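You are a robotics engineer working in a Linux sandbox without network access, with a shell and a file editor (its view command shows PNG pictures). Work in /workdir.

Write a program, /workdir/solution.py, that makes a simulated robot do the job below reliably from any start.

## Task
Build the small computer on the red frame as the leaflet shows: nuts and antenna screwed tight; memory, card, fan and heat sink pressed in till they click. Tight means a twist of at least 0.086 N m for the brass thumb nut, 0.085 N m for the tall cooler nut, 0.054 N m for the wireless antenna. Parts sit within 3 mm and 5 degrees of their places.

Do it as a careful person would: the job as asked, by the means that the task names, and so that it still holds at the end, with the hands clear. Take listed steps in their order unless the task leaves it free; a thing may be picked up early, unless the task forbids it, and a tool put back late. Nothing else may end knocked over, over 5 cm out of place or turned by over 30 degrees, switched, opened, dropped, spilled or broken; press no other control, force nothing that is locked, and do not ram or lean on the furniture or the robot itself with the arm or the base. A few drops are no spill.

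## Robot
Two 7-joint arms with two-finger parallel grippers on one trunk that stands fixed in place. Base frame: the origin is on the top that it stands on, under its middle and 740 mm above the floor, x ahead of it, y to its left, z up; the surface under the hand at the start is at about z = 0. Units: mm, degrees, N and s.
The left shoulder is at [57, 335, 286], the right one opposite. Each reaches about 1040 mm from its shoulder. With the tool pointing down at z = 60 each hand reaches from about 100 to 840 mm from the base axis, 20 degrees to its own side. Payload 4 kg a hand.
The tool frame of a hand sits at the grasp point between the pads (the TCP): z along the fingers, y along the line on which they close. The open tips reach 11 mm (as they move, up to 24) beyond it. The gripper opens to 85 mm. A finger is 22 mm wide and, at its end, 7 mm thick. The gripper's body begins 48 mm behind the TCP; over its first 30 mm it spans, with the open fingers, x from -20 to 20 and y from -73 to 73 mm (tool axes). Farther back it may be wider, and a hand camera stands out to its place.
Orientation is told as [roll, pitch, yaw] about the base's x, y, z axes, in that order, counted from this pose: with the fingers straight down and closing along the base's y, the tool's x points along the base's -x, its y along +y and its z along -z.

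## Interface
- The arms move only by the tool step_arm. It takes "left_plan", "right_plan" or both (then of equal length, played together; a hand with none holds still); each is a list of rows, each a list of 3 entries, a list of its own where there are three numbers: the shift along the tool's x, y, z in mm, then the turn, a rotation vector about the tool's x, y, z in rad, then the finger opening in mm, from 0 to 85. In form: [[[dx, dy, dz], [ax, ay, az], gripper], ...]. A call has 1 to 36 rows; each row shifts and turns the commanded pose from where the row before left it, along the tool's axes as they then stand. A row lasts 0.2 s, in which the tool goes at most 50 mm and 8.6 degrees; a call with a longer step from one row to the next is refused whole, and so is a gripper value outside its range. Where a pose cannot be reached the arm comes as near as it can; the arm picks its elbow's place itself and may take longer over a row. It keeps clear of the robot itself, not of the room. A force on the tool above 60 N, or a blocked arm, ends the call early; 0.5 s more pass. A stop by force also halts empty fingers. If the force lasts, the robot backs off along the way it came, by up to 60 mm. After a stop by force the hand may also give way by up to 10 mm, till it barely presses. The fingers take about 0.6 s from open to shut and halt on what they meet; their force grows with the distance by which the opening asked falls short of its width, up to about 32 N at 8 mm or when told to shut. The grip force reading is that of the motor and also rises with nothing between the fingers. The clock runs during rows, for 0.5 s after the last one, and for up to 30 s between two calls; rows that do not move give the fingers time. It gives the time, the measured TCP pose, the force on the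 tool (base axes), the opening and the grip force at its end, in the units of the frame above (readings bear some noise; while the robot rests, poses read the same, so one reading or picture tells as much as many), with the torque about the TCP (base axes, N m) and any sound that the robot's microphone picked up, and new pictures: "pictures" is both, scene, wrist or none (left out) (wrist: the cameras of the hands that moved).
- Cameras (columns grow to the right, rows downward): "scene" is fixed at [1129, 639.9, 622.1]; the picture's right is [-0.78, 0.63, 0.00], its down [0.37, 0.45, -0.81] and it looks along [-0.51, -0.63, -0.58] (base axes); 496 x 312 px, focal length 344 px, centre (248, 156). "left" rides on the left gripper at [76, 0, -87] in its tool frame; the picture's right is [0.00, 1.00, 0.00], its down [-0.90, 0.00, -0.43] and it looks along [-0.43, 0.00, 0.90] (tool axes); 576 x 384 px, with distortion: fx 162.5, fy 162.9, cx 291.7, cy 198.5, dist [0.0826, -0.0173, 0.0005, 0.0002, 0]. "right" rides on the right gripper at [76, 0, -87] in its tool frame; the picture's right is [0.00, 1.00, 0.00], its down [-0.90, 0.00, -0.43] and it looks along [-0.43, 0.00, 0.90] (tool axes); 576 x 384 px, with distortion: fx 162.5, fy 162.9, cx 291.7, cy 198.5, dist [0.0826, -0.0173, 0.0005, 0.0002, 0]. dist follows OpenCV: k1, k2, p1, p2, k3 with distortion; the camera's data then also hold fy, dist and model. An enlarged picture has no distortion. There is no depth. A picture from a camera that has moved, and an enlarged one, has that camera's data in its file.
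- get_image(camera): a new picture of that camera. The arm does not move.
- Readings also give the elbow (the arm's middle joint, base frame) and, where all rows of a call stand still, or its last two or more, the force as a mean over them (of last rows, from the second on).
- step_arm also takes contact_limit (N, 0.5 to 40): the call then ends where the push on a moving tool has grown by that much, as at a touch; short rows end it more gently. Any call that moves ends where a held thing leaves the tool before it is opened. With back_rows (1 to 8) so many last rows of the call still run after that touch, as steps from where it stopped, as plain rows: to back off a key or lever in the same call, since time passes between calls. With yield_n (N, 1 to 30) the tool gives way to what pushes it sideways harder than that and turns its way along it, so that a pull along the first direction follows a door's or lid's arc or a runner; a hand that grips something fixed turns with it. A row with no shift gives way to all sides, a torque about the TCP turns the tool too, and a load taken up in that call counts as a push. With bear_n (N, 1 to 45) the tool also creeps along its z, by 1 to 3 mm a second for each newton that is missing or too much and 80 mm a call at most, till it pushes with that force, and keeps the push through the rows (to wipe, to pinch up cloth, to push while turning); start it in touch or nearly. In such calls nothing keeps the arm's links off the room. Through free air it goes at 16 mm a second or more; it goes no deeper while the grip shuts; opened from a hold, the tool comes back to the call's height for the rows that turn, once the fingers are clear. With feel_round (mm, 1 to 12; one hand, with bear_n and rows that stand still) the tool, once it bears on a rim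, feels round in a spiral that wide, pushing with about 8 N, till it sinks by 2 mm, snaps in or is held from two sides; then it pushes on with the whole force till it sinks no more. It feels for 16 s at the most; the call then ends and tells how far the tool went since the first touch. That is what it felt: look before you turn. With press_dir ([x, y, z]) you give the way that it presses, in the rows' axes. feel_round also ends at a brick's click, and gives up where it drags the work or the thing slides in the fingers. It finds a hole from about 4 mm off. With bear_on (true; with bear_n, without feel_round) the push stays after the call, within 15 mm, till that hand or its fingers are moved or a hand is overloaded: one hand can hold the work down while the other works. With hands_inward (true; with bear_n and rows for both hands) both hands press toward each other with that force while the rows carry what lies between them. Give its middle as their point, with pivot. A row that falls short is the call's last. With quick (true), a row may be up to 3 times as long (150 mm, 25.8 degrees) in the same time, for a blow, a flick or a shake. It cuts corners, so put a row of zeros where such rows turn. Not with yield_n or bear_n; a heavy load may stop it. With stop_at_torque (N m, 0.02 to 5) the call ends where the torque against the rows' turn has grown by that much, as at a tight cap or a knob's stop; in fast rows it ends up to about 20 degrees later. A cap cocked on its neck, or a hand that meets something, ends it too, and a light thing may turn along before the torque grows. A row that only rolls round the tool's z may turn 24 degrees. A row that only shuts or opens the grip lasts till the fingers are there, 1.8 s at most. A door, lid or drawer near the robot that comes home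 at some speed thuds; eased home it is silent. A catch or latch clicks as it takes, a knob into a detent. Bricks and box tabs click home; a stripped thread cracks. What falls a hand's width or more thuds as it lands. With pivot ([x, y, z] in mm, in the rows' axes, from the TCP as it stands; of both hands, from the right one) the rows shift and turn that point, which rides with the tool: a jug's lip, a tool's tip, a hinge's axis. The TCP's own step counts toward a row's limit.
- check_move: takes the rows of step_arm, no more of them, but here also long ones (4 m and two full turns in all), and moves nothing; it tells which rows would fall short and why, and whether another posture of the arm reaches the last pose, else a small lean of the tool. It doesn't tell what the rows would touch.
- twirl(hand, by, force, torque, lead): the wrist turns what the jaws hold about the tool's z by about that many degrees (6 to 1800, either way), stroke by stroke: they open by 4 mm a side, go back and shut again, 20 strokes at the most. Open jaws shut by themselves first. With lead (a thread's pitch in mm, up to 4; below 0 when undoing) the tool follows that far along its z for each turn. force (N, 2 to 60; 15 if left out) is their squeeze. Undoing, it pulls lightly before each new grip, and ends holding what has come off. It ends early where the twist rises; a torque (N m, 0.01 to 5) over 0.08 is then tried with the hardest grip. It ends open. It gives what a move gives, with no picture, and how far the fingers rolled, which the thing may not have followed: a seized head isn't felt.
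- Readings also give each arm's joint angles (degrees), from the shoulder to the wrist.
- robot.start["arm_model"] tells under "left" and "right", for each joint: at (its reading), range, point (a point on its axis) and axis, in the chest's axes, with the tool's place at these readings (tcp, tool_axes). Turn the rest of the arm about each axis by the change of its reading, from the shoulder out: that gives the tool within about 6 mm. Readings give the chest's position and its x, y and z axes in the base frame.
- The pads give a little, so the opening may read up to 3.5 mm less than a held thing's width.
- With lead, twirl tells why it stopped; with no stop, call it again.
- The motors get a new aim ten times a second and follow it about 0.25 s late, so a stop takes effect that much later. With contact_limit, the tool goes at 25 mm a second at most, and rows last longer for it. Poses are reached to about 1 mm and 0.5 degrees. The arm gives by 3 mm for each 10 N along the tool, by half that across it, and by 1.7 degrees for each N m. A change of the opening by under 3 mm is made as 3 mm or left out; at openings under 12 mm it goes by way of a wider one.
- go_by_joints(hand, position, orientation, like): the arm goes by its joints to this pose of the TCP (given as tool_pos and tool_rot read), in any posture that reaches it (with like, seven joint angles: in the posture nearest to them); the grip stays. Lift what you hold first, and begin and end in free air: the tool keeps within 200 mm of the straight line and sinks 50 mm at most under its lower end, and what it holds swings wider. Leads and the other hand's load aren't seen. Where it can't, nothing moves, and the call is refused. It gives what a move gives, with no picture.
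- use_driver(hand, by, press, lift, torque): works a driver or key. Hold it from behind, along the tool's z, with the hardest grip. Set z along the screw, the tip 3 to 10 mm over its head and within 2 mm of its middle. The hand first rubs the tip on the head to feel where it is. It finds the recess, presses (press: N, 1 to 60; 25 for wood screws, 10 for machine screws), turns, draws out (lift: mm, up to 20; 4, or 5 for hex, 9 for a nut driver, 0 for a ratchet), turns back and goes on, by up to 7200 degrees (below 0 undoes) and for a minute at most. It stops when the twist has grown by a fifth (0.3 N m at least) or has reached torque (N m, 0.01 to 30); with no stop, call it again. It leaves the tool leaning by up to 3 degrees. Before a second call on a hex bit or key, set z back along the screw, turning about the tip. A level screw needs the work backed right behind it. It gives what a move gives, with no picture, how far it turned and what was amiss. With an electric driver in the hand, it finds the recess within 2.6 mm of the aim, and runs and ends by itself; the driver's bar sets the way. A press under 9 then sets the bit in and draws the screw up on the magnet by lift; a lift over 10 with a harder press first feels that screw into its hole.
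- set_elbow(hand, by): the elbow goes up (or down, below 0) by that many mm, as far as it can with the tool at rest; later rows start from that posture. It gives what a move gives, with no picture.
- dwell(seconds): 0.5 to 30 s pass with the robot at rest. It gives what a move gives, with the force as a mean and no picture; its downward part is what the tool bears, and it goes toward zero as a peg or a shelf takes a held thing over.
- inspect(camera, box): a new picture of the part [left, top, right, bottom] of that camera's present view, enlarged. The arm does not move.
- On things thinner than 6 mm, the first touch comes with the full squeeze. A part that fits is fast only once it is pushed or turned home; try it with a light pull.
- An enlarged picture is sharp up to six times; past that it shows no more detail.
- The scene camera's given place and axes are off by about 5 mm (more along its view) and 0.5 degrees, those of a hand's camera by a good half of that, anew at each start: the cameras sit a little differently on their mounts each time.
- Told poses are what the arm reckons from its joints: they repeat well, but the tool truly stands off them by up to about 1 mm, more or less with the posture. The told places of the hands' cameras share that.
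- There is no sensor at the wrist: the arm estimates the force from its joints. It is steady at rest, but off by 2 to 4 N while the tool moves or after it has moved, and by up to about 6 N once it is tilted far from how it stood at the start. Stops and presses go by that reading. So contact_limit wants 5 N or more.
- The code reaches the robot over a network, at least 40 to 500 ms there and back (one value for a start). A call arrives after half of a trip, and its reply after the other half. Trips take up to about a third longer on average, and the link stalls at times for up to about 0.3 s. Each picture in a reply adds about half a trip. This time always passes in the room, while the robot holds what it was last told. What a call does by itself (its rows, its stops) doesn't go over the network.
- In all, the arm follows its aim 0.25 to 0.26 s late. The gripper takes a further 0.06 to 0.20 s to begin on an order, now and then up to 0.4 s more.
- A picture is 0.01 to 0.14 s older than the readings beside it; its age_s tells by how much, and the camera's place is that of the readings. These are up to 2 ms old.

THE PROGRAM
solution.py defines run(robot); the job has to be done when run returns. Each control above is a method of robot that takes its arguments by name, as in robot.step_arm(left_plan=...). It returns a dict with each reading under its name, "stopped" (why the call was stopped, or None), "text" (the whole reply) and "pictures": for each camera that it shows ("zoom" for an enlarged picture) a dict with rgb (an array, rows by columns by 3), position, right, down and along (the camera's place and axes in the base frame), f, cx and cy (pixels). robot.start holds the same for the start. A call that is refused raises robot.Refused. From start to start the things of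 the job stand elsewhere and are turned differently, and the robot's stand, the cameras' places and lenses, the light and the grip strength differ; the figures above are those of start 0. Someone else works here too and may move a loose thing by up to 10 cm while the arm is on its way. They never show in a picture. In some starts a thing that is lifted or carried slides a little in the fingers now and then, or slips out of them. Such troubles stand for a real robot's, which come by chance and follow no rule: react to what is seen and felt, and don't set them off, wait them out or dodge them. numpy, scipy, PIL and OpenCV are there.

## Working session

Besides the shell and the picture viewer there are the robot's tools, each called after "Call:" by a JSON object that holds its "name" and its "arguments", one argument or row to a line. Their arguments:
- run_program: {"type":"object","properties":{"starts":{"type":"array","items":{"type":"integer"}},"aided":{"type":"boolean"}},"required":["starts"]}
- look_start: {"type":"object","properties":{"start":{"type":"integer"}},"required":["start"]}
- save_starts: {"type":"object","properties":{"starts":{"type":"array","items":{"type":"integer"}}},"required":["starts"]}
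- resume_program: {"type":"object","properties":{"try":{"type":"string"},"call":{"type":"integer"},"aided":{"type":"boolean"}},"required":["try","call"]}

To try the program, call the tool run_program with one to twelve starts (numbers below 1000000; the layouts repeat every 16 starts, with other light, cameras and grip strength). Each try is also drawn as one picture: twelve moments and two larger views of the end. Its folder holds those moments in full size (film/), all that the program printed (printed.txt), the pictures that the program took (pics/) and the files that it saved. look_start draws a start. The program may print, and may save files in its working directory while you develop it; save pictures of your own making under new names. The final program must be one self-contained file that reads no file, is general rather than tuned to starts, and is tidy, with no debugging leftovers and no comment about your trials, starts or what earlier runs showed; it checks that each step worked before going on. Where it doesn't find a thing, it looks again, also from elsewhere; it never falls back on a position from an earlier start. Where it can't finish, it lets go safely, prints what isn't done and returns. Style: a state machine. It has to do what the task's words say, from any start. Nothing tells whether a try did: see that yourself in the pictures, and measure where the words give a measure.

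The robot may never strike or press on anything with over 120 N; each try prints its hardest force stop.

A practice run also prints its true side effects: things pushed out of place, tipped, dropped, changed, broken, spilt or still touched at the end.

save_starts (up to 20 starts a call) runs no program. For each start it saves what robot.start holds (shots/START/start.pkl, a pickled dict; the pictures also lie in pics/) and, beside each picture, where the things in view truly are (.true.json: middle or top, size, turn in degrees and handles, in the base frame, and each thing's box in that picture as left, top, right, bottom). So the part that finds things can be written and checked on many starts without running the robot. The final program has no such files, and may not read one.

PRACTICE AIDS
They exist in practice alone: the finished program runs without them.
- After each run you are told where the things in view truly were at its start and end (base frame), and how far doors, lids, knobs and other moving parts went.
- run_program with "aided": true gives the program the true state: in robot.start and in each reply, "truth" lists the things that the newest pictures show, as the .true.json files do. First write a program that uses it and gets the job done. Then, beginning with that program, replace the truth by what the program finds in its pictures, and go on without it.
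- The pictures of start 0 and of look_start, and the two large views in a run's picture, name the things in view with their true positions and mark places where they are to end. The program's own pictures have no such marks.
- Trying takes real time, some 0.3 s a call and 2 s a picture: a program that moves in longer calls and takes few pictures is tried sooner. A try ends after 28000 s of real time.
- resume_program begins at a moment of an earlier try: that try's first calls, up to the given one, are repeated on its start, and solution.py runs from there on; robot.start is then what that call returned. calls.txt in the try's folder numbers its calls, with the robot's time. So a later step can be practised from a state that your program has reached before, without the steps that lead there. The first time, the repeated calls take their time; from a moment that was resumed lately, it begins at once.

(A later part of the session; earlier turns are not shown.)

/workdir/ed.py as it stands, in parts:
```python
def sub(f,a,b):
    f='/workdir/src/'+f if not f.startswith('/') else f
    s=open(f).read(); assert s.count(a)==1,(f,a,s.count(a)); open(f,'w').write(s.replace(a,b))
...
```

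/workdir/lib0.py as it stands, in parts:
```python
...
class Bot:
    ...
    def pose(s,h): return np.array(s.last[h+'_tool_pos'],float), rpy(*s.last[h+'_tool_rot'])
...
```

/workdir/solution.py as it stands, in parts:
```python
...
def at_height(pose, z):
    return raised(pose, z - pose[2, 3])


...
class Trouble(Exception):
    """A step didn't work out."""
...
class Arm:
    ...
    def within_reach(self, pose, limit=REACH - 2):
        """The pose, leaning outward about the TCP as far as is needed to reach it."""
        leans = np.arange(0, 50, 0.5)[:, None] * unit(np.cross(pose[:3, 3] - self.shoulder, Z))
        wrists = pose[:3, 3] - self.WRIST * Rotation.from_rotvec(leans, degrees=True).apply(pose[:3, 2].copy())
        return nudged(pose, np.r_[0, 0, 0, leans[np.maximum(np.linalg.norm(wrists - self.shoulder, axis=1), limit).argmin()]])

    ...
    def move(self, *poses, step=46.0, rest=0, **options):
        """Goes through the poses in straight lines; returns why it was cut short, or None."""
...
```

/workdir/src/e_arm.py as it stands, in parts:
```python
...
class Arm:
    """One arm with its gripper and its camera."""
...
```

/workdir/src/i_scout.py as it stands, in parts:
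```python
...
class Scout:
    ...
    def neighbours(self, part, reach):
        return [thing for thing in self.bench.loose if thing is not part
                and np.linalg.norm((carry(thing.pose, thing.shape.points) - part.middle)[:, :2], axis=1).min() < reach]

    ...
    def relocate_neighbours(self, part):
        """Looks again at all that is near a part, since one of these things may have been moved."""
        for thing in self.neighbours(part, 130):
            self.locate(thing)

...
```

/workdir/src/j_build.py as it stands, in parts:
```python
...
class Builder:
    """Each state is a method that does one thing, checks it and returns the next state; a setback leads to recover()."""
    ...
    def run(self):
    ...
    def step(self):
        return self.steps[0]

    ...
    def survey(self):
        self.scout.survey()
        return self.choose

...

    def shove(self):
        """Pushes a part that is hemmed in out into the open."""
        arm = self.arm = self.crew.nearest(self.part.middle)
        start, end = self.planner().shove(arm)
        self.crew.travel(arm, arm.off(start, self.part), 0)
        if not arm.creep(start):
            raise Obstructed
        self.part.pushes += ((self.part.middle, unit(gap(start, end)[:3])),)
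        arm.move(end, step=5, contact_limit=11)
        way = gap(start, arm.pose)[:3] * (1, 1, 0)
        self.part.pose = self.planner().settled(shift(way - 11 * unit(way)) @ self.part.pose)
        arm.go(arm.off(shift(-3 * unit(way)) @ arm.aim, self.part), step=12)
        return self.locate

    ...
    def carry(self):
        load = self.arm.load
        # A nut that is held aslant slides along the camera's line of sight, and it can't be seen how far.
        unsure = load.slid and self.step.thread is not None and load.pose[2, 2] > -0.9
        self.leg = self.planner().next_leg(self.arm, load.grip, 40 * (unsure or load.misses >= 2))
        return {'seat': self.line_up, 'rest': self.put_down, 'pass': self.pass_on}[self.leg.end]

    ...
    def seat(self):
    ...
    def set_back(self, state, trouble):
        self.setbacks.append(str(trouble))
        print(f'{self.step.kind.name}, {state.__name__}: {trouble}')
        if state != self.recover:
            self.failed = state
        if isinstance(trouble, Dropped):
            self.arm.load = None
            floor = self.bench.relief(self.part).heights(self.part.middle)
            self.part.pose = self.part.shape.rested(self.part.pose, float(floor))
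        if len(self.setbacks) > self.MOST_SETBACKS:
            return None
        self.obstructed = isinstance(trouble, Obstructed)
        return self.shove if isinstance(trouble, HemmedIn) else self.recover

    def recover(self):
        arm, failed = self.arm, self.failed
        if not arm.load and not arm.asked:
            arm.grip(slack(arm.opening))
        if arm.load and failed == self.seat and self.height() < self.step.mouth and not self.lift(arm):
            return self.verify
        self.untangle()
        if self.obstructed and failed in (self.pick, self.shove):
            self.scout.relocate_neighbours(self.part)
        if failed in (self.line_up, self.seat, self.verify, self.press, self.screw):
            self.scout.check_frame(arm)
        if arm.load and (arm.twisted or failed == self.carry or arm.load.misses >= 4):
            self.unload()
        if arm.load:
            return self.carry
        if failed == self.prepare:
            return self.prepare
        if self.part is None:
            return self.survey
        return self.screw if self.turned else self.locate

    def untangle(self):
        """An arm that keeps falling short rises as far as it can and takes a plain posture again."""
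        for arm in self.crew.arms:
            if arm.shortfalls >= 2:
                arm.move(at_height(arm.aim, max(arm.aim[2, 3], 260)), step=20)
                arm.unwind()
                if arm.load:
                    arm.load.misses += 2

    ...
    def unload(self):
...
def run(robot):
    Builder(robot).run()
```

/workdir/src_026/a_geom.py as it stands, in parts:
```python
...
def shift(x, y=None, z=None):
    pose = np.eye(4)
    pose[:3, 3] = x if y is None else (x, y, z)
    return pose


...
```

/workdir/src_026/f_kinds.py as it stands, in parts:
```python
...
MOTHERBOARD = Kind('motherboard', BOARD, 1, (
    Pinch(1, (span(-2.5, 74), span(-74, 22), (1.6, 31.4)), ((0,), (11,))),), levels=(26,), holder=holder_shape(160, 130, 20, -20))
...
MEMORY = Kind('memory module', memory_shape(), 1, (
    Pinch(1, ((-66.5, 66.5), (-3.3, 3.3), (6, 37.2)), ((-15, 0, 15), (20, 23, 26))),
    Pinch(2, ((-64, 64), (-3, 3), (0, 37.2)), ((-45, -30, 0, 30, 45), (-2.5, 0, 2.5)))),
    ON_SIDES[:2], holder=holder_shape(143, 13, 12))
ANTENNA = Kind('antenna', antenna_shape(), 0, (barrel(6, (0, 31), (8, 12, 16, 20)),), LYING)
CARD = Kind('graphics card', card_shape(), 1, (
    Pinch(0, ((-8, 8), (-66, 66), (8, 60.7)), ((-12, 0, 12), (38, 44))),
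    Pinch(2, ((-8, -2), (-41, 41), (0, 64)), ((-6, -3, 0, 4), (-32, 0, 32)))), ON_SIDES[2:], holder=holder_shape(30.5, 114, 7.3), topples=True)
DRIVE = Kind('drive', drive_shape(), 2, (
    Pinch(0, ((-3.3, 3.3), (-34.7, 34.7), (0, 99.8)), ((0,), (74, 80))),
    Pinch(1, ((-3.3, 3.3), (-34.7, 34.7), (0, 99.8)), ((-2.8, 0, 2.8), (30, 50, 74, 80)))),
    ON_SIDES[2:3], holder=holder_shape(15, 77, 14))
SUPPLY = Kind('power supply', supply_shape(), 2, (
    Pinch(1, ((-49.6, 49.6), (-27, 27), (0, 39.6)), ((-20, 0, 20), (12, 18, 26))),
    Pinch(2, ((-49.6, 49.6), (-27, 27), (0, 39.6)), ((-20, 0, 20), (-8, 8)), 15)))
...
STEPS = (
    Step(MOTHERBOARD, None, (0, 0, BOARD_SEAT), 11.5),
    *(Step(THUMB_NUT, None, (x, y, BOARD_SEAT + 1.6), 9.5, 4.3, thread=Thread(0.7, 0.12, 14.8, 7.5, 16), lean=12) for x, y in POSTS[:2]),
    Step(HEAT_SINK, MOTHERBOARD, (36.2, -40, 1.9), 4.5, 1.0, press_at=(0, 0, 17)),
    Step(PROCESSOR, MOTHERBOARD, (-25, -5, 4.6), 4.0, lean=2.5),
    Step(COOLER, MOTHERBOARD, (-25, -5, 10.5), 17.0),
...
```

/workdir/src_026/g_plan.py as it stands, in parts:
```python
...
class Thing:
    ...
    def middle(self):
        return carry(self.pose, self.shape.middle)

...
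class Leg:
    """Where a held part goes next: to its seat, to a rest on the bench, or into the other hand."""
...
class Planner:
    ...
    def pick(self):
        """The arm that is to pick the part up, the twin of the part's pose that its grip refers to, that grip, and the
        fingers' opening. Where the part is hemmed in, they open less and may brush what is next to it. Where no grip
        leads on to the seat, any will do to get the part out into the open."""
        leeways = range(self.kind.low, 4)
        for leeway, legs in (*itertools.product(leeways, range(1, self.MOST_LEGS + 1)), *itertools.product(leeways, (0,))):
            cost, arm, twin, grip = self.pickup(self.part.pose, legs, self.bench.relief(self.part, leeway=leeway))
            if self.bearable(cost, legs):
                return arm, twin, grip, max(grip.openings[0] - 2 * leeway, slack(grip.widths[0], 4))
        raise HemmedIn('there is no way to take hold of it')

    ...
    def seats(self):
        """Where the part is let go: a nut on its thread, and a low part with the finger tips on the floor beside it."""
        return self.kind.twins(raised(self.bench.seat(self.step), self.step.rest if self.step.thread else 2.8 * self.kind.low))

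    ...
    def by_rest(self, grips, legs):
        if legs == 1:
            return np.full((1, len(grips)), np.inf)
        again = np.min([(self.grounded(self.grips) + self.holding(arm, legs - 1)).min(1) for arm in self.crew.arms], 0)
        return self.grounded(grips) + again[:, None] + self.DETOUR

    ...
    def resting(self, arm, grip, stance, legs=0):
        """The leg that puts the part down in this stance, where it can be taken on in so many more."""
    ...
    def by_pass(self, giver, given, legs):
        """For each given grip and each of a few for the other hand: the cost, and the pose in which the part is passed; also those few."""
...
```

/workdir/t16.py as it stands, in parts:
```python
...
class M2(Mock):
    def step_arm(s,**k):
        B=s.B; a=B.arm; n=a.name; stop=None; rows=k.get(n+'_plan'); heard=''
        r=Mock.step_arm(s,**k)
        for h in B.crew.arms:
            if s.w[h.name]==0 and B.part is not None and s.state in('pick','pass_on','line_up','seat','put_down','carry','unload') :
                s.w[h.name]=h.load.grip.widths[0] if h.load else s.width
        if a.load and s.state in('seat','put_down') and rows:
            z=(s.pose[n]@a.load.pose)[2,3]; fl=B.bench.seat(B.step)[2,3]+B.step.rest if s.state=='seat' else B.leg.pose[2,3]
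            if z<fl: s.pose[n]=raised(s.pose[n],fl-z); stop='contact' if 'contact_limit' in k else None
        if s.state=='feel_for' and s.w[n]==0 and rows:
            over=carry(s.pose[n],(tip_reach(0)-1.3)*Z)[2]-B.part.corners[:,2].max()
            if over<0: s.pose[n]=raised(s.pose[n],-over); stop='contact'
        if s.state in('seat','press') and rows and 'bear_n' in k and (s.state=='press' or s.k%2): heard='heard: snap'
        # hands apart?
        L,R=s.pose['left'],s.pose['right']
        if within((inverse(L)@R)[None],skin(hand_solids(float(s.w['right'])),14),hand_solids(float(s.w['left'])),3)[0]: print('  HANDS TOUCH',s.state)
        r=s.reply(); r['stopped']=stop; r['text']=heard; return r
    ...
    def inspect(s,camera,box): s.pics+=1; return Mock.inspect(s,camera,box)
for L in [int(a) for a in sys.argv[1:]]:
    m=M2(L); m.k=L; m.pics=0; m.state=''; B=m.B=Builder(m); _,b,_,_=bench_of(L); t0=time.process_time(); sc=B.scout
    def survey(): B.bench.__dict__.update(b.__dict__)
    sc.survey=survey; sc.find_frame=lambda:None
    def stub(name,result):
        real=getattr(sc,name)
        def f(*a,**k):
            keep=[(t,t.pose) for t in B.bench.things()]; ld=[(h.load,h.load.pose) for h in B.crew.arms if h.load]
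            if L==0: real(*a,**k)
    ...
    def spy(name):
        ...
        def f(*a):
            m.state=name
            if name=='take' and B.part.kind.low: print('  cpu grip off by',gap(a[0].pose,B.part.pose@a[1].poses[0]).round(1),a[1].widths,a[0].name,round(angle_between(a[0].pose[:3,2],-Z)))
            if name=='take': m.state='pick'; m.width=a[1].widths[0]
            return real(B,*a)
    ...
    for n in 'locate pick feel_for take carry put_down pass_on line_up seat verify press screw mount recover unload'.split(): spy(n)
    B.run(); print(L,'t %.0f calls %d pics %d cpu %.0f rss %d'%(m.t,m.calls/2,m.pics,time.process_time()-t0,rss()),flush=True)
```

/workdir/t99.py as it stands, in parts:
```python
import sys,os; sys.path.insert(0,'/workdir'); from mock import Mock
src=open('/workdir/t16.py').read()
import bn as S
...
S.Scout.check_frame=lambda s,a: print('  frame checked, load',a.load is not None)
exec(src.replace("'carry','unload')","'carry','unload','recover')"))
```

```bash
cd /workdir && sed -n '/^class Planner/,/    def pick(self)/p' src/g_plan.py; sed -n '/    def dumping/,/    def shove/p' src/g_plan.py | head -40; sed -n '/    def spots/,/    def resting/p' src/g_plan.py; python3 - <<'E'
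from ed import *
f='j_build.py'
sub(f,'''    def shove(self):
''','''    def crowding(self):
        """A part that lies so close to the wanted one, which stands in its holder, that it may be in the fingers' way."""
        if self.part.kind is self.step.kind and self.part.holder and self.part.pose[2, 2] > 0.96:
            return next((thing for thing in self.scout.neighbours(self.part, 45) if not thing.holder), None)
        return None

    def make_room(self):
        other = self.crowding()
        self.part = other or self.part
        return self.locate if other else self.shove

    def shove(self):
''')
sub(f,"return self.shove if isinstance(trouble, HemmedIn) else","return self.make_room if isinstance(trouble, HemmedIn) else")
sub(f,"""            self.scout.relocate_neighbours(self.part)
""","""            self.scout.relocate_neighbours(self.part)
            if self.setbacks[-2:-1] == self.setbacks[-1:]:
                self.part = self.crowding() or self.part
""")
sub(f,"""        load = self.arm.load
        # A nut""","""        if self.part.kind is not self.step.kind:
            self.unload()
            return self.choose
        load = self.arm.load
        # A nut""")
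sub('g_plan.py',"""        leeways = range(self.kind.low, 4)
        for leeway, legs in (*itertools.product(leeways, range(1, self.MOST_LEGS + 1)), *itertools.product(leeways, (0,))):""","""        leeways, most_legs = range(self.kind.low, 4), self.MOST_LEGS * (self.kind is self.step.kind)
        for leeway, legs in (*itertools.product(leeways, range(1, most_legs + 1)), *itertools.product(leeways, (0,))):""")
sub('g_plan.py',"""        leads on to the seat, any will do to get the part out into the open.\"\"\"""","""        leads on to the seat, or the part is only in the way, any will do to get it out into the open.\"\"\"""")
E
./build.sh; cat > t101.py <<'E'
from bn import *
import bn
src=open('/workdir/t16.py').read()
src=src.replace("def survey(): B.bench.__dict__.update(b.__dict__)","""def survey():
        B.bench.__dict__.update(b.__dict__); bb=B.bench
        bd=[t for t in bb.loose if t.kind is MOTHERBOARD][0]; bd.pose=bb.seat(STEPS[0]); bb.mounted.append(bd)
        mem=max((t for t in bb.loose if t.kind is MEMORY),key=lambda t:t.middle[1]); psu=[t for t in bb.loose if t.kind is SUPPLY][0]
        bb.loose=[t for t in bb.loose if t is mem or t.kind in (SUPPLY,DRIVE,CARD,ANTENNA)]; B.steps=[STEPS[10],STEPS[15]]
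        psu.pose=shift(0,PY-psu.middle[1],0)@psu.pose""")
src=src.replace("m.state=name\n","m.state=name; print(name,B.part and (B.part.kind.name,B.part.middle.round()))\n").replace("in [int(a) for a in sys.argv[1:]]","in [5]")
PY=float(sys.argv[1])
if len(sys.argv)>2:
    plain=Arm.creep
    def creep(s,*p,**k):
        psu=[t for t in B.bench.loose if t.kind is SUPPLY][0]
        if sys._getframe(1).f_code.co_name=='pick' and B.part.kind is MEMORY and abs(psu.middle[1]-PY)<3 and abs(psu.middle[0]-749)<3: return False
        return plain(s,*p,**k)
    Arm.creep=creep
exec(src)
E
export OMP_NUM_THREADS=1; (timeout 30 python3 -u t101.py 262 > v/a.txt 2>&1 &  timeout 30 python3 -u t101.py 270 x > v/b.txt 2>&1; wait); cut -c1-140 v/a.txt | tail -32; echo; cut -c1-140 v/b.txt | tail -36
```

```text
class Planner:
    """Weighs the ways of getting one part to its seat: in one go, by way of the bench, or from hand to hand."""

    DETOUR, LAST_RESORT, MOST_LEGS = 4.0, 50.0, 4
    MEETING = np.array([520.0, 0.0, 220.0])

    def __init__(self, bench, crew, part, step):
        self.bench, self.crew, self.part, self.step = bench, crew, part, step
        self.kind, self.grips = part.kind, part.kind.grips
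        self.relief = bench.relief(part, leeway=int(self.kind.low))
        self.memo = {}

    def bearable(self, cost, legs):
        """Whether a way of so many legs is good enough not to look for longer ones."""
        return cost < (np.inf if legs in (0, self.MOST_LEGS) else 2 + (self.DETOUR + 2) * legs)

    def pick(self):
    def dumping(self):
        """The pose in which the part, turned as it is, is let go on the bench: with room to topple, and in easy reach."""
        part, (points, room) = self.part, self.bench.clearings
        outline = points[:, None] + carry(part.pose, skin([part.shape.bounds], 15)) - part.middle
        under, beside = (self.relief.heights(outline, margin) for margin in (10, 40))
        clutter = 20 * np.maximum(under.max(1), MAT_TOP) + 8 * np.clip(beside, MAT_TOP, 25).mean(1)
        crowding = self.relief.heights(points, part.shape.radius + 50) / 6 - np.minimum(room, part.shape.radius + 30)
        best = np.argmin(clutter + crowding + 2 * self.crew.remoteness(points) + np.linalg.norm(points - part.middle, axis=1) / 50)
        return part.shape.rested(shift(points[best] - part.middle) @ part.pose, under[best].max())

    # -- out of a tight place

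    def shove(self, arm):
    def spots(self):
        """A few open places where the part could be put down, each with its cost."""
        points, room = self.bench.clearings
        reach = self.kind.shape.radius + 6
        crowding = sum(np.clip(self.relief.heights(points[:, None] + circle(radius, 0, 24), 8) - 0.4 * radius, 0, 25).mean(1)
                       for radius in (25, 45, 70, 100, 140))
        costs = crowding / 5 + np.linalg.norm(points - self.part.middle, axis=1) / 400 + 0.5 * (points[:, 2] < MAT_TOP)
        costs[(room < reach) | (self.relief.heights(points, reach) > MAT_TOP + 1)] = np.inf
        for _ in range(10):
            if np.isfinite(costs).any():
                yield points[costs.argmin()], costs.min()
                costs[np.linalg.norm(points - points[costs.argmin()], axis=1) < 90] = np.inf

    def resting(self, arm, grip, stance, legs=0):
locate ('memory module', array([737., 223.,  25.]))
pick ('memory module', array([737., 223.,  25.]))
memory module, pick: there is no way to take hold of it
locate ('power supply', array([749., 262.,  26.]))
pick ('power supply', array([749., 262.,  26.]))
memory module, pick: there is no way to take hold of it
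Traceback (most recent call last):
  File "/workdir/t101.py", line 19, in <module>
    exec(src)
    ~~~~^^^^^
  File "<string>", line 52, in <module>
  File "/workdir/src/j_build.py", line 25, in run
    state = state()
  File "/workdir/src/j_build.py", line 126, in shove
    self.crew.travel(arm, arm.off(start, self.part), 0)
    ~~~~~~~~~~~~~~~~^^^^^^^^^^^^^^^^^^^^^^^^^^^^^^^^^^^
  File "/workdir/src/i_scout.py", line 62, in travel
    self.cross(arm, goal, opening)
    ~~~~~~~~~~^^^^^^^^^^^^^^^^^^^^
  File "/workdir/src/i_scout.py", line 54, in cross
    arm.go(start, opening, *path, goal, step=32 if arm.load else 46, rest=1)
    ~~~~~~^^^^^^^^^^^^^^^^^^^^^^^^^^^^^^^^^^^^^^^^^^^^^^^^^^^^^^^^^^^^^^^^^^
  File "/workdir/src/e_arm.py", line 193, in go
    stopped = self.move(*poses, **options)
  File "/workdir/src/e_arm.py", line 181, in move
    stopped = self.play(self.rows(poses, step) + self.rest_rows(rest), **options)
  File "/workdir/src/e_arm.py", line 169, in play
    reply = self.robot.step_arm(**{self.name + '_plan': rows[first:first + 36]}, **options)
  File "<string>", line 9, in step_arm
AttributeError: 'M2' object has no attribute 'width'

locate ('memory module', array([737., 223.,  25.]))
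pick ('memory module', array([737., 223.,  25.]))
memory module, pick: the fingers met something
recover ('memory module', array([737., 223.,  25.]))
locate ('memory module', array([737., 223.,  25.]))
pick ('memory module', array([737., 223.,  25.]))
memory module, pick: the fingers met something
recover ('memory module', array([737., 223.,  25.]))
locate ('power supply', array([749., 270.,  26.]))
pick ('power supply', array([749., 270.,  26.]))
take ('power supply', array([749., 270.,  26.]))
carry ('power supply', array([749., 270.,  44.]))
unload ('power supply', array([749., 270.,  44.]))
locate ('memory module', array([737., 223.,  25.]))
pick ('memory module', array([737., 223.,  25.]))
take ('memory module', array([737., 223.,  25.]))
carry ('memory module', array([737., 223.,  43.]))
line_up ('memory module', array([737., 223.,  43.]))
seat ('memory module', array([671.,   5.,  57.]))
mount ('memory module', array([671.,   5.,  47.]))
locate ('power supply', array([416., 282.,   5.]))
pick ('power supply', array([416., 282.,   5.]))
take ('power supply', array([416., 282.,   5.]))
carry ('power supply', array([416., 282.,  23.]))
line_up ('power supply', array([416., 282.,  23.]))
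seat ('power supply', array([642.,  83.,  46.]))
verify ('power supply', array([642.,  83.,  33.]))
mount ('power supply', array([642.,  83.,  33.]))
unload None
The computer is built.
5 t 131 calls 69 pics 28 cpu 3 rss 145
```

```bash
cd /workdir && python3 - <<'E'
from ed import *
sub('j_build.py',"arm.move(at_height(arm.aim, max(arm.aim[2, 3], 260)), step=20)","arm.move(arm.within_reach(at_height(arm.aim, arm.rest_pose[2, 3])), step=20)")
E
./build.sh; grep -n "raise HemmedIn" src/*.py; export OMP_NUM_THREADS=1
cat > t102.py <<'E'
from bn import *
plain=Builder.carry; n=[0]
def c(s):
    if n[0]<2:
        n[0]+=1; s.arm.shortfalls+=1; raise Trouble('forced shortfall')
    return plain(s)
c.__name__='carry'; Builder.carry=c
exec(open('/workdir/t16.py').read().replace("'carry','unload')","'carry','unload','recover')").replace("B.run();","B.steps=B.steps[:2]; B.run(); print([a.shortfalls for a in B.crew.arms]);"))
E
(timeout 50 python3 -u t16.py 7 > v/a.txt 2>&1 & timeout 30 python3 -u t102.py 7 > v/b.txt 2>&1; wait); tail -4 v/a.txt; tail -8 v/b.txt; python3 -m pyflakes solution.py 2>/dev/null | head; cp solution.py clean_027.py; rm -rf src_027; cp -r src src_027
```

```text
src/g_plan.py:174:        raise HemmedIn('there is no way to take hold of it')
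  cpu grip off by [ 0.   0.   1.3 -0.  -0.  -0. ] [40.] left 0
The computer is built.
7 t 1100 calls 411 pics 135 cpu 40 rss 164
  File "<string>", line 47, in <module>
  File "/workdir/src/j_build.py", line 25, in run
    state = state()
  File "<string>", line 44, in f
  File "/workdir/t102.py", line 4, in c
    if n[0]<2:
       ^^^^^^
TypeError: '<' not supported between instances of 'str' and 'int'
```

```bash
cd /workdir && sed -i 's/n=\[0\]/cnt=[0]/; s/n\[0\]/cnt[0]/g' t102.py && OMP_NUM_THREADS=1 timeout 25 python3 -u t102.py 7 2>&1 | tail -8; cmp solution.py clean_027.py && echo clean
```

```text
motherboard, carry: there is no room to put it down
motherboard, carry: there is no room to put it down
motherboard, carry: there is no room to put it down
motherboard, carry: there is no room to put it down
motherboard, carry: there is no room to put it down
Not done: motherboard, brass thumb nut.
[0, 0]
7 t 545 calls 280 pics 84 cpu 13 rss 133
clean
```

```bash
cd /workdir && sed -i "s/Builder.carry/Builder.line_up/g; s/c.__name__='carry'/c.__name__='line_up'/; s/^plain=/Scout.check_frame=lambda s,a: None\nplain=/" t102.py && OMP_NUM_THREADS=1 timeout 25 python3 -u t102.py 7 2>&1 | tail -8; sed -n '/    def next_leg/,/    def pickup/p' src/g_plan.py
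```

```text
motherboard, carry: there is no room to put it down
motherboard, carry: there is no room to put it down
motherboard, carry: there is no room to put it down
motherboard, carry: there is no room to put it down
motherboard, carry: there is no room to put it down
Not done: motherboard, brass thumb nut.
[0, 0]
7 t 476 calls 251 pics 76 cpu 13 rss 134
    def next_leg(self, arm, grip, doubt=0.0):
        """Where the part goes next from this grip; the doubt is added to the cost of going straight to the seat. As a
        last resort, a hand that has no room to bring it all the way there leaves it a little short."""
        direct = np.minimum(self.at_seat(arm, grip), self.at_seat(arm, grip, 3.0) + self.LAST_RESORT) + doubt
        for legs in range(1, self.MOST_LEGS + 1):
            costs = {'seat': direct.min(), 'rest': self.by_rest(grip, legs).min(), 'pass': self.by_pass(arm, grip, legs)[0].min()}
            if self.bearable(min(costs.values()), legs):
                end = min(costs, key=costs.get)
                if end == 'seat':
                    return Leg(end, self.seats[direct.argmin()])
                if end == 'rest':
                    return self.resting(arm, grip, self.kind.rests[self.by_rest(grip, legs).argmin()], legs - 1)
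                costs, poses, takers = self.by_pass(arm, grip, legs)
                return Leg(end, poses[0, costs.argmin()], takers[costs.argmin()])
        raise Trouble('it cannot be put anywhere as it is held')

    def pickup(self, pose, legs, relief):
```

```bash
cd /workdir && python3 - <<'E'
from ed import *
sub('g_plan.py',"""                if end == 'seat':
                    return Leg(end, self.seats[direct.argmin()])
                if end == 'rest':
                    return self.resting(arm, grip, self.kind.rests[self.by_rest(grip, legs).argmin()], legs - 1)
                costs, poses, takers = self.by_pass(arm, grip, legs)
                return Leg(end, poses[0, costs.argmin()], takers[costs.argmin()])
""","""                if end == 'pass':
                    costs, poses, takers = self.by_pass(arm, grip, legs)
                    return Leg(end, poses[0, costs.argmin()], takers[costs.argmin()])
                if end == 'rest':
                    try:
                        return self.resting(arm, grip, self.kind.rests[self.by_rest(grip, legs).argmin()], legs - 1)
                    except Trouble:
                        if np.isinf(direct.min()):
                            raise
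                return Leg('seat', self.seats[direct.argmin()])
""")
E
./build.sh; OMP_NUM_THREADS=1 timeout 25 python3 -u t102.py 7 2>&1 | tail -8; cp solution.py clean_027.py; rm -rf src_027; cp -r src src_027
```

```text
motherboard, line_up: forced shortfall
motherboard, line_up: forced shortfall
The computer is built.
[0, 0]
7 t 173 calls 59 pics 19 cpu 8 rss 164
```

Call:
{"name": "run_program", "arguments": {
  "starts": [133,146,147,148]
}}

```text
start 133: the program ran to its end; ended at 1647 s after 588 calls; force stops 0; side effects: none; picture: runs/027_start133/film.png
truly, at the start (base frame, mm): small power supply middle [750.0, 300.0, 26.0], turned 90.0 degrees; mini motherboard middle [725.0, -295.0, 46.0], turned 90.0 degrees; processor chip middle [780.0, 370.0, 19.0], turned 90.0 degrees; copper cooler block middle [565.0, -380.0, 19.0], turned 90.0 degrees; storage drive middle [540.0, 200.0, 56.0], turned 90.0 degrees; storage drive middle [540.0, 305.0, 56.0], turned 90.0 degrees; brass thumb nut middle [677.0, 303.0, 14.0], turned -85.0 degrees; brass thumb nut middle [840.0, 300.0, 7.0], turned 91.0 degrees; tall cooler nut middle [535.0, 45.0, 25.0], turned 90.0 degrees; tall cooler nut middle [535.0, 105.0, 25.0], turned 90.0 degrees; memory module middle [735.0, 180.0, 25.0], turned 90.0 degrees; memory module middle [735.0, 225.0, 25.0], turned 90.0 degrees; cooler fan middle [501.0, -232.0, 13.0], turned 155.0 degrees; chipset heat sink middle [576.0, -297.0, 15.0], turned -61.0 degrees; slim graphics card middle [497.0, -118.0, 36.0], turned 63.0 degrees; wireless antenna middle [595.0, 375.0, 35.0], turned 90.0 degrees
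truly, at the end (base frame, mm): small power supply middle [643.0, 82.0, 34.0], turned 90.0 degrees; mini motherboard middle [684.0, -66.0, 43.0], turned 90.0 degrees; processor chip middle [658.0, -70.0, 32.0], turned 90.0 degrees; copper cooler block middle [660.0, -71.0, 48.0], turned 91.0 degrees; storage drive middle [767.0, 82.0, 64.0], turned 90.0 degrees; storage drive middle [727.0, 82.0, 64.0], turned 90.0 degrees; brass thumb nut middle [609.0, -140.0, 34.0], turned -164.0 degrees; tall cooler nut middle [699.0, -71.0, 56.0], turned 122.0 degrees; tall cooler nut middle [619.0, -71.0, 57.0], turned 26.0 degrees; memory module middle [670.0, -20.0, 46.0], turned 90.0 degrees; memory module middle [671.0, 4.0, 45.0], turned 90.0 degrees; cooler fan middle [660.0, -71.0, 64.0], turned -179.0 degrees; chipset heat sink middle [719.0, -106.0, 35.0], turned 90.0 degrees; slim graphics card middle [750.0, -76.0, 58.0], turned 90.0 degrees; wireless antenna middle [653.0, -140.0, 85.0], turned -42.0 degrees; black video plug middle [401.0, -500.0, 6.0], turned 0.0 degrees
The computer is built.

start 146: the program ran to its end; ended at 1755 s after 638 calls; force stops 0; side effects: none; picture: runs/027_start146/film.png
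truly, at the start (base frame, mm): small power supply middle [700.0, 250.0, 26.0], turned 90.0 degrees; mini motherboard middle [675.0, -345.0, 46.0], turned 90.0 degrees; processor chip middle [730.0, 320.0, 19.0], turned 90.0 degrees; copper cooler block middle [515.0, -430.0, 19.0], turned 90.0 degrees; storage drive middle [490.0, 150.0, 56.0], turned 90.0 degrees; storage drive middle [490.0, 255.0, 56.0], turned 90.0 degrees; brass thumb nut middle [442.0, 258.0, 7.0], turned -94.0 degrees; brass thumb nut middle [516.0, 289.0, 14.0], turned 91.0 degrees; tall cooler nut middle [485.0, -5.0, 25.0], turned 90.0 degrees; tall cooler nut middle [485.0, 55.0, 25.0], turned 90.0 degrees; memory module middle [685.0, 130.0, 25.0], turned 90.0 degrees; memory module middle [685.0, 175.0, 25.0], turned 90.0 degrees; cooler fan middle [449.0, -343.0, 12.0], turned -89.0 degrees; chipset heat sink middle [509.0, -118.0, 15.0], turned 172.0 degrees; slim graphics card middle [469.0, -209.0, 14.0], turned 3.0 degrees; wireless antenna middle [545.0, 325.0, 35.0], turned 90.0 degrees
truly, at the end (base frame, mm): small power supply middle [593.0, 33.0, 34.0], turned 90.0 degrees; mini motherboard middle [636.0, -116.0, 44.0], turned 90.0 degrees; processor chip middle [611.0, -121.0, 32.0], turned 90.0 degrees; copper cooler block middle [612.0, -122.0, 48.0], turned 91.0 degrees; storage drive middle [718.0, 33.0, 64.0], turned 90.0 degrees; storage drive middle [677.0, 33.0, 64.0], turned 90.0 degrees; brass thumb nut middle [561.0, -190.0, 34.0], turned 100.0 degrees; tall cooler nut middle [651.0, -121.0, 56.0], turned 175.0 degrees; tall cooler nut middle [571.0, -121.0, 57.0], turned 17.0 degrees; memory module middle [623.0, -70.0, 45.0], turned 90.0 degrees; memory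 module middle [623.0, -46.0, 45.0], turned 90.0 degrees; cooler fan middle [612.0, -122.0, 64.0], turned -89.0 degrees; chipset heat sink middle [672.0, -156.0, 35.0], turned -90.0 degrees; slim graphics card middle [703.0, -126.0, 58.0], turned 90.0 degrees; wireless antenna middle [606.0, -190.0, 85.0], turned 116.0 degrees; black video plug middle [389.0, -550.0, 6.0], turned 0.0 degrees
processor, verify: it sits 2.2 mm aside, 1.4 mm high and 4 degrees off
The computer is built.

start 147: the program ran to its end; ended at 3631 s after 1882 calls; force stops 0; side effects: none; picture: runs/027_start147/film.png
truly, at the start (base frame, mm): small power supply middle [677.0, 392.0, 26.0], turned 19.0 degrees; mini motherboard middle [725.0, -295.0, 46.0], turned 90.0 degrees; processor chip middle [780.0, 370.0, 19.0], turned 90.0 degrees; copper cooler block middle [565.0, -380.0, 19.0], turned 90.0 degrees; storage drive middle [540.0, 200.0, 56.0], turned 90.0 degrees; storage drive middle [540.0, 305.0, 56.0], turned 90.0 degrees; brass thumb nut middle [816.0, 266.0, 14.0], turned -167.0 degrees; brass thumb nut middle [545.0, 403.0, 14.0], turned -20.0 degrees; tall cooler nut middle [535.0, 45.0, 25.0], turned 90.0 degrees; tall cooler nut middle [535.0, 105.0, 25.0], turned 90.0 degrees; memory module middle [735.0, 180.0, 25.0], turned 90.0 degrees; memory module middle [735.0, 225.0, 25.0], turned 90.0 degrees; cooler fan middle [602.0, -300.0, 14.0], turned -88.0 degrees; chipset heat sink middle [500.0, -315.0, 13.0], turned -5.0 degrees; slim graphics card middle [479.0, -219.0, 8.0], turned -89.0 degrees; wireless antenna middle [595.0, 375.0, 35.0], turned 90.0 degrees
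truly, at the end (base frame, mm): small power supply middle [677.0, 392.0, 26.0], turned 19.0 degrees; mini motherboard middle [685.0, -64.0, 44.0], turned 90.0 degrees; processor chip middle [659.0, -69.0, 32.0], turned 90.0 degrees; copper cooler block middle [628.0, -362.0, 19.0], turned 93.0 degrees; storage drive middle [540.0, 200.0, 56.0], turned 90.0 degrees; storage drive middle [540.0, 305.0, 56.0], turned 90.0 degrees; brass thumb nut middle [610.0, -139.0, 34.0], turned 167.0 degrees; brass thumb nut middle [760.0, 11.0, 34.0], turned 3.0 degrees; tall cooler nut middle [535.0, 45.0, 25.0], turned 90.0 degrees; tall cooler nut middle [535.0, 105.0, 25.0], turned 90.0 degrees; memory module middle [735.0, 180.0, 25.0], turned 90.0 degrees; memory module middle [735.0, 225.0, 25.0], turned 90.0 degrees; cooler fan middle [602.0, -300.0, 14.0], turned -88.0 degrees; chipset heat sink middle [721.0, -104.0, 35.0], turned -90.0 degrees; slim graphics card middle [479.0, -219.0, 8.0], turned -89.0 degrees; wireless antenna middle [595.0, 375.0, 35.0], turned 90.0 degrees
cooler, pick: it is not where it was
cooler, locate: it is gone from where it was
cooler, choose: it is nowhere to be seen
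cooler, choose: it is nowhere to be seen
cooler, choose: it is nowhere to be seen
cooler, choose: it is nowhere to be seen
cooler, choose: it is nowhere to be seen
cooler, choose: it is nowhere to be seen
cooler, choose: it is nowhere to be seen
cooler, choose: it is nowhere to be seen
cooler, choose: it is nowhere to be seen
cooler, choose: it is nowhere to be seen
cooler, choose: it is nowhere to be seen
cooler, choose: it is nowhere to be seen
cooler, choose: it is nowhere to be seen
cooler, choose: it is nowhere to be seen
cooler, choose: it is nowhere to be seen
cooler, choose: it is nowhere to be seen
cooler, choose: it is nowhere to be seen
cooler, choose: it is nowhere to be seen
cooler, choose: it is nowhere to be seen
Not done: cooler, tall cooler nut, tall cooler nut, fan, memory module, memory module, antenna, graphics card, drive, drive, power supply.

start 148: the program ran to its end; ended at 1581 s after 583 calls; force stops 0; side effects: none; picture: runs/027_start148/film.png
truly, at the start (base frame, mm): small power supply middle [650.0, 300.0, 26.0], turned 90.0 degrees; mini motherboard middle [625.0, -295.0, 46.0], turned 90.0 degrees; processor chip middle [680.0, 370.0, 19.0], turned 90.0 degrees; copper cooler block middle [465.0, -380.0, 19.0], turned 90.0 degrees; storage drive middle [440.0, 200.0, 56.0], turned 90.0 degrees; storage drive middle [440.0, 305.0, 56.0], turned 90.0 degrees; brass thumb nut middle [574.0, 320.0, 14.0], turned 84.0 degrees; brass thumb nut middle [715.0, 129.0, 14.0], turned 87.0 degrees; tall cooler nut middle [435.0, 45.0, 25.0], turned 90.0 degrees; tall cooler nut middle [435.0, 105.0, 25.0], turned 90.0 degrees; memory module middle [635.0, 180.0, 25.0], turned 90.0 degrees; memory module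 middle [635.0, 225.0, 25.0], turned 90.0 degrees; cooler fan middle [419.0, -279.0, 14.0], turned 58.0 degrees; chipset heat sink middle [578.0, -188.0, 15.0], turned 142.0 degrees; slim graphics card middle [357.0, -145.0, 8.0], turned -83.0 degrees; wireless antenna middle [495.0, 375.0, 35.0], turned 90.0 degrees
truly, at the end (base frame, mm): small power supply middle [543.0, 82.0, 34.0], turned 91.0 degrees; mini motherboard middle [586.0, -65.0, 44.0], turned 91.0 degrees; processor chip middle [560.0, -70.0, 32.0], turned 91.0 degrees; copper cooler block middle [562.0, -70.0, 48.0], turned 90.0 degrees; storage drive middle [667.0, 82.0, 64.0], turned 91.0 degrees; storage drive middle [628.0, 82.0, 64.0], turned 90.0 degrees; brass thumb nut middle [661.0, 10.0, 34.0], turned -31.0 degrees; brass thumb nut middle [511.0, -141.0, 34.0], turned 53.0 degrees; tall cooler nut middle [601.0, -70.0, 56.0], turned -113.0 degrees; tall cooler nut middle [521.0, -71.0, 57.0], turned -106.0 degrees; memory module middle [572.0, -20.0, 45.0], turned 91.0 degrees; memory module middle [572.0, 4.0, 46.0], turned 91.0 degrees; cooler fan middle [562.0, -70.0, 64.0], turned 90.0 degrees; chipset heat sink middle [622.0, -105.0, 35.0], turned -89.0 degrees; slim graphics card middle [653.0, -74.0, 58.0], turned 91.0 degrees; wireless antenna middle [557.0, -140.0, 85.0], turned 21.0 degrees
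The computer is built.
```

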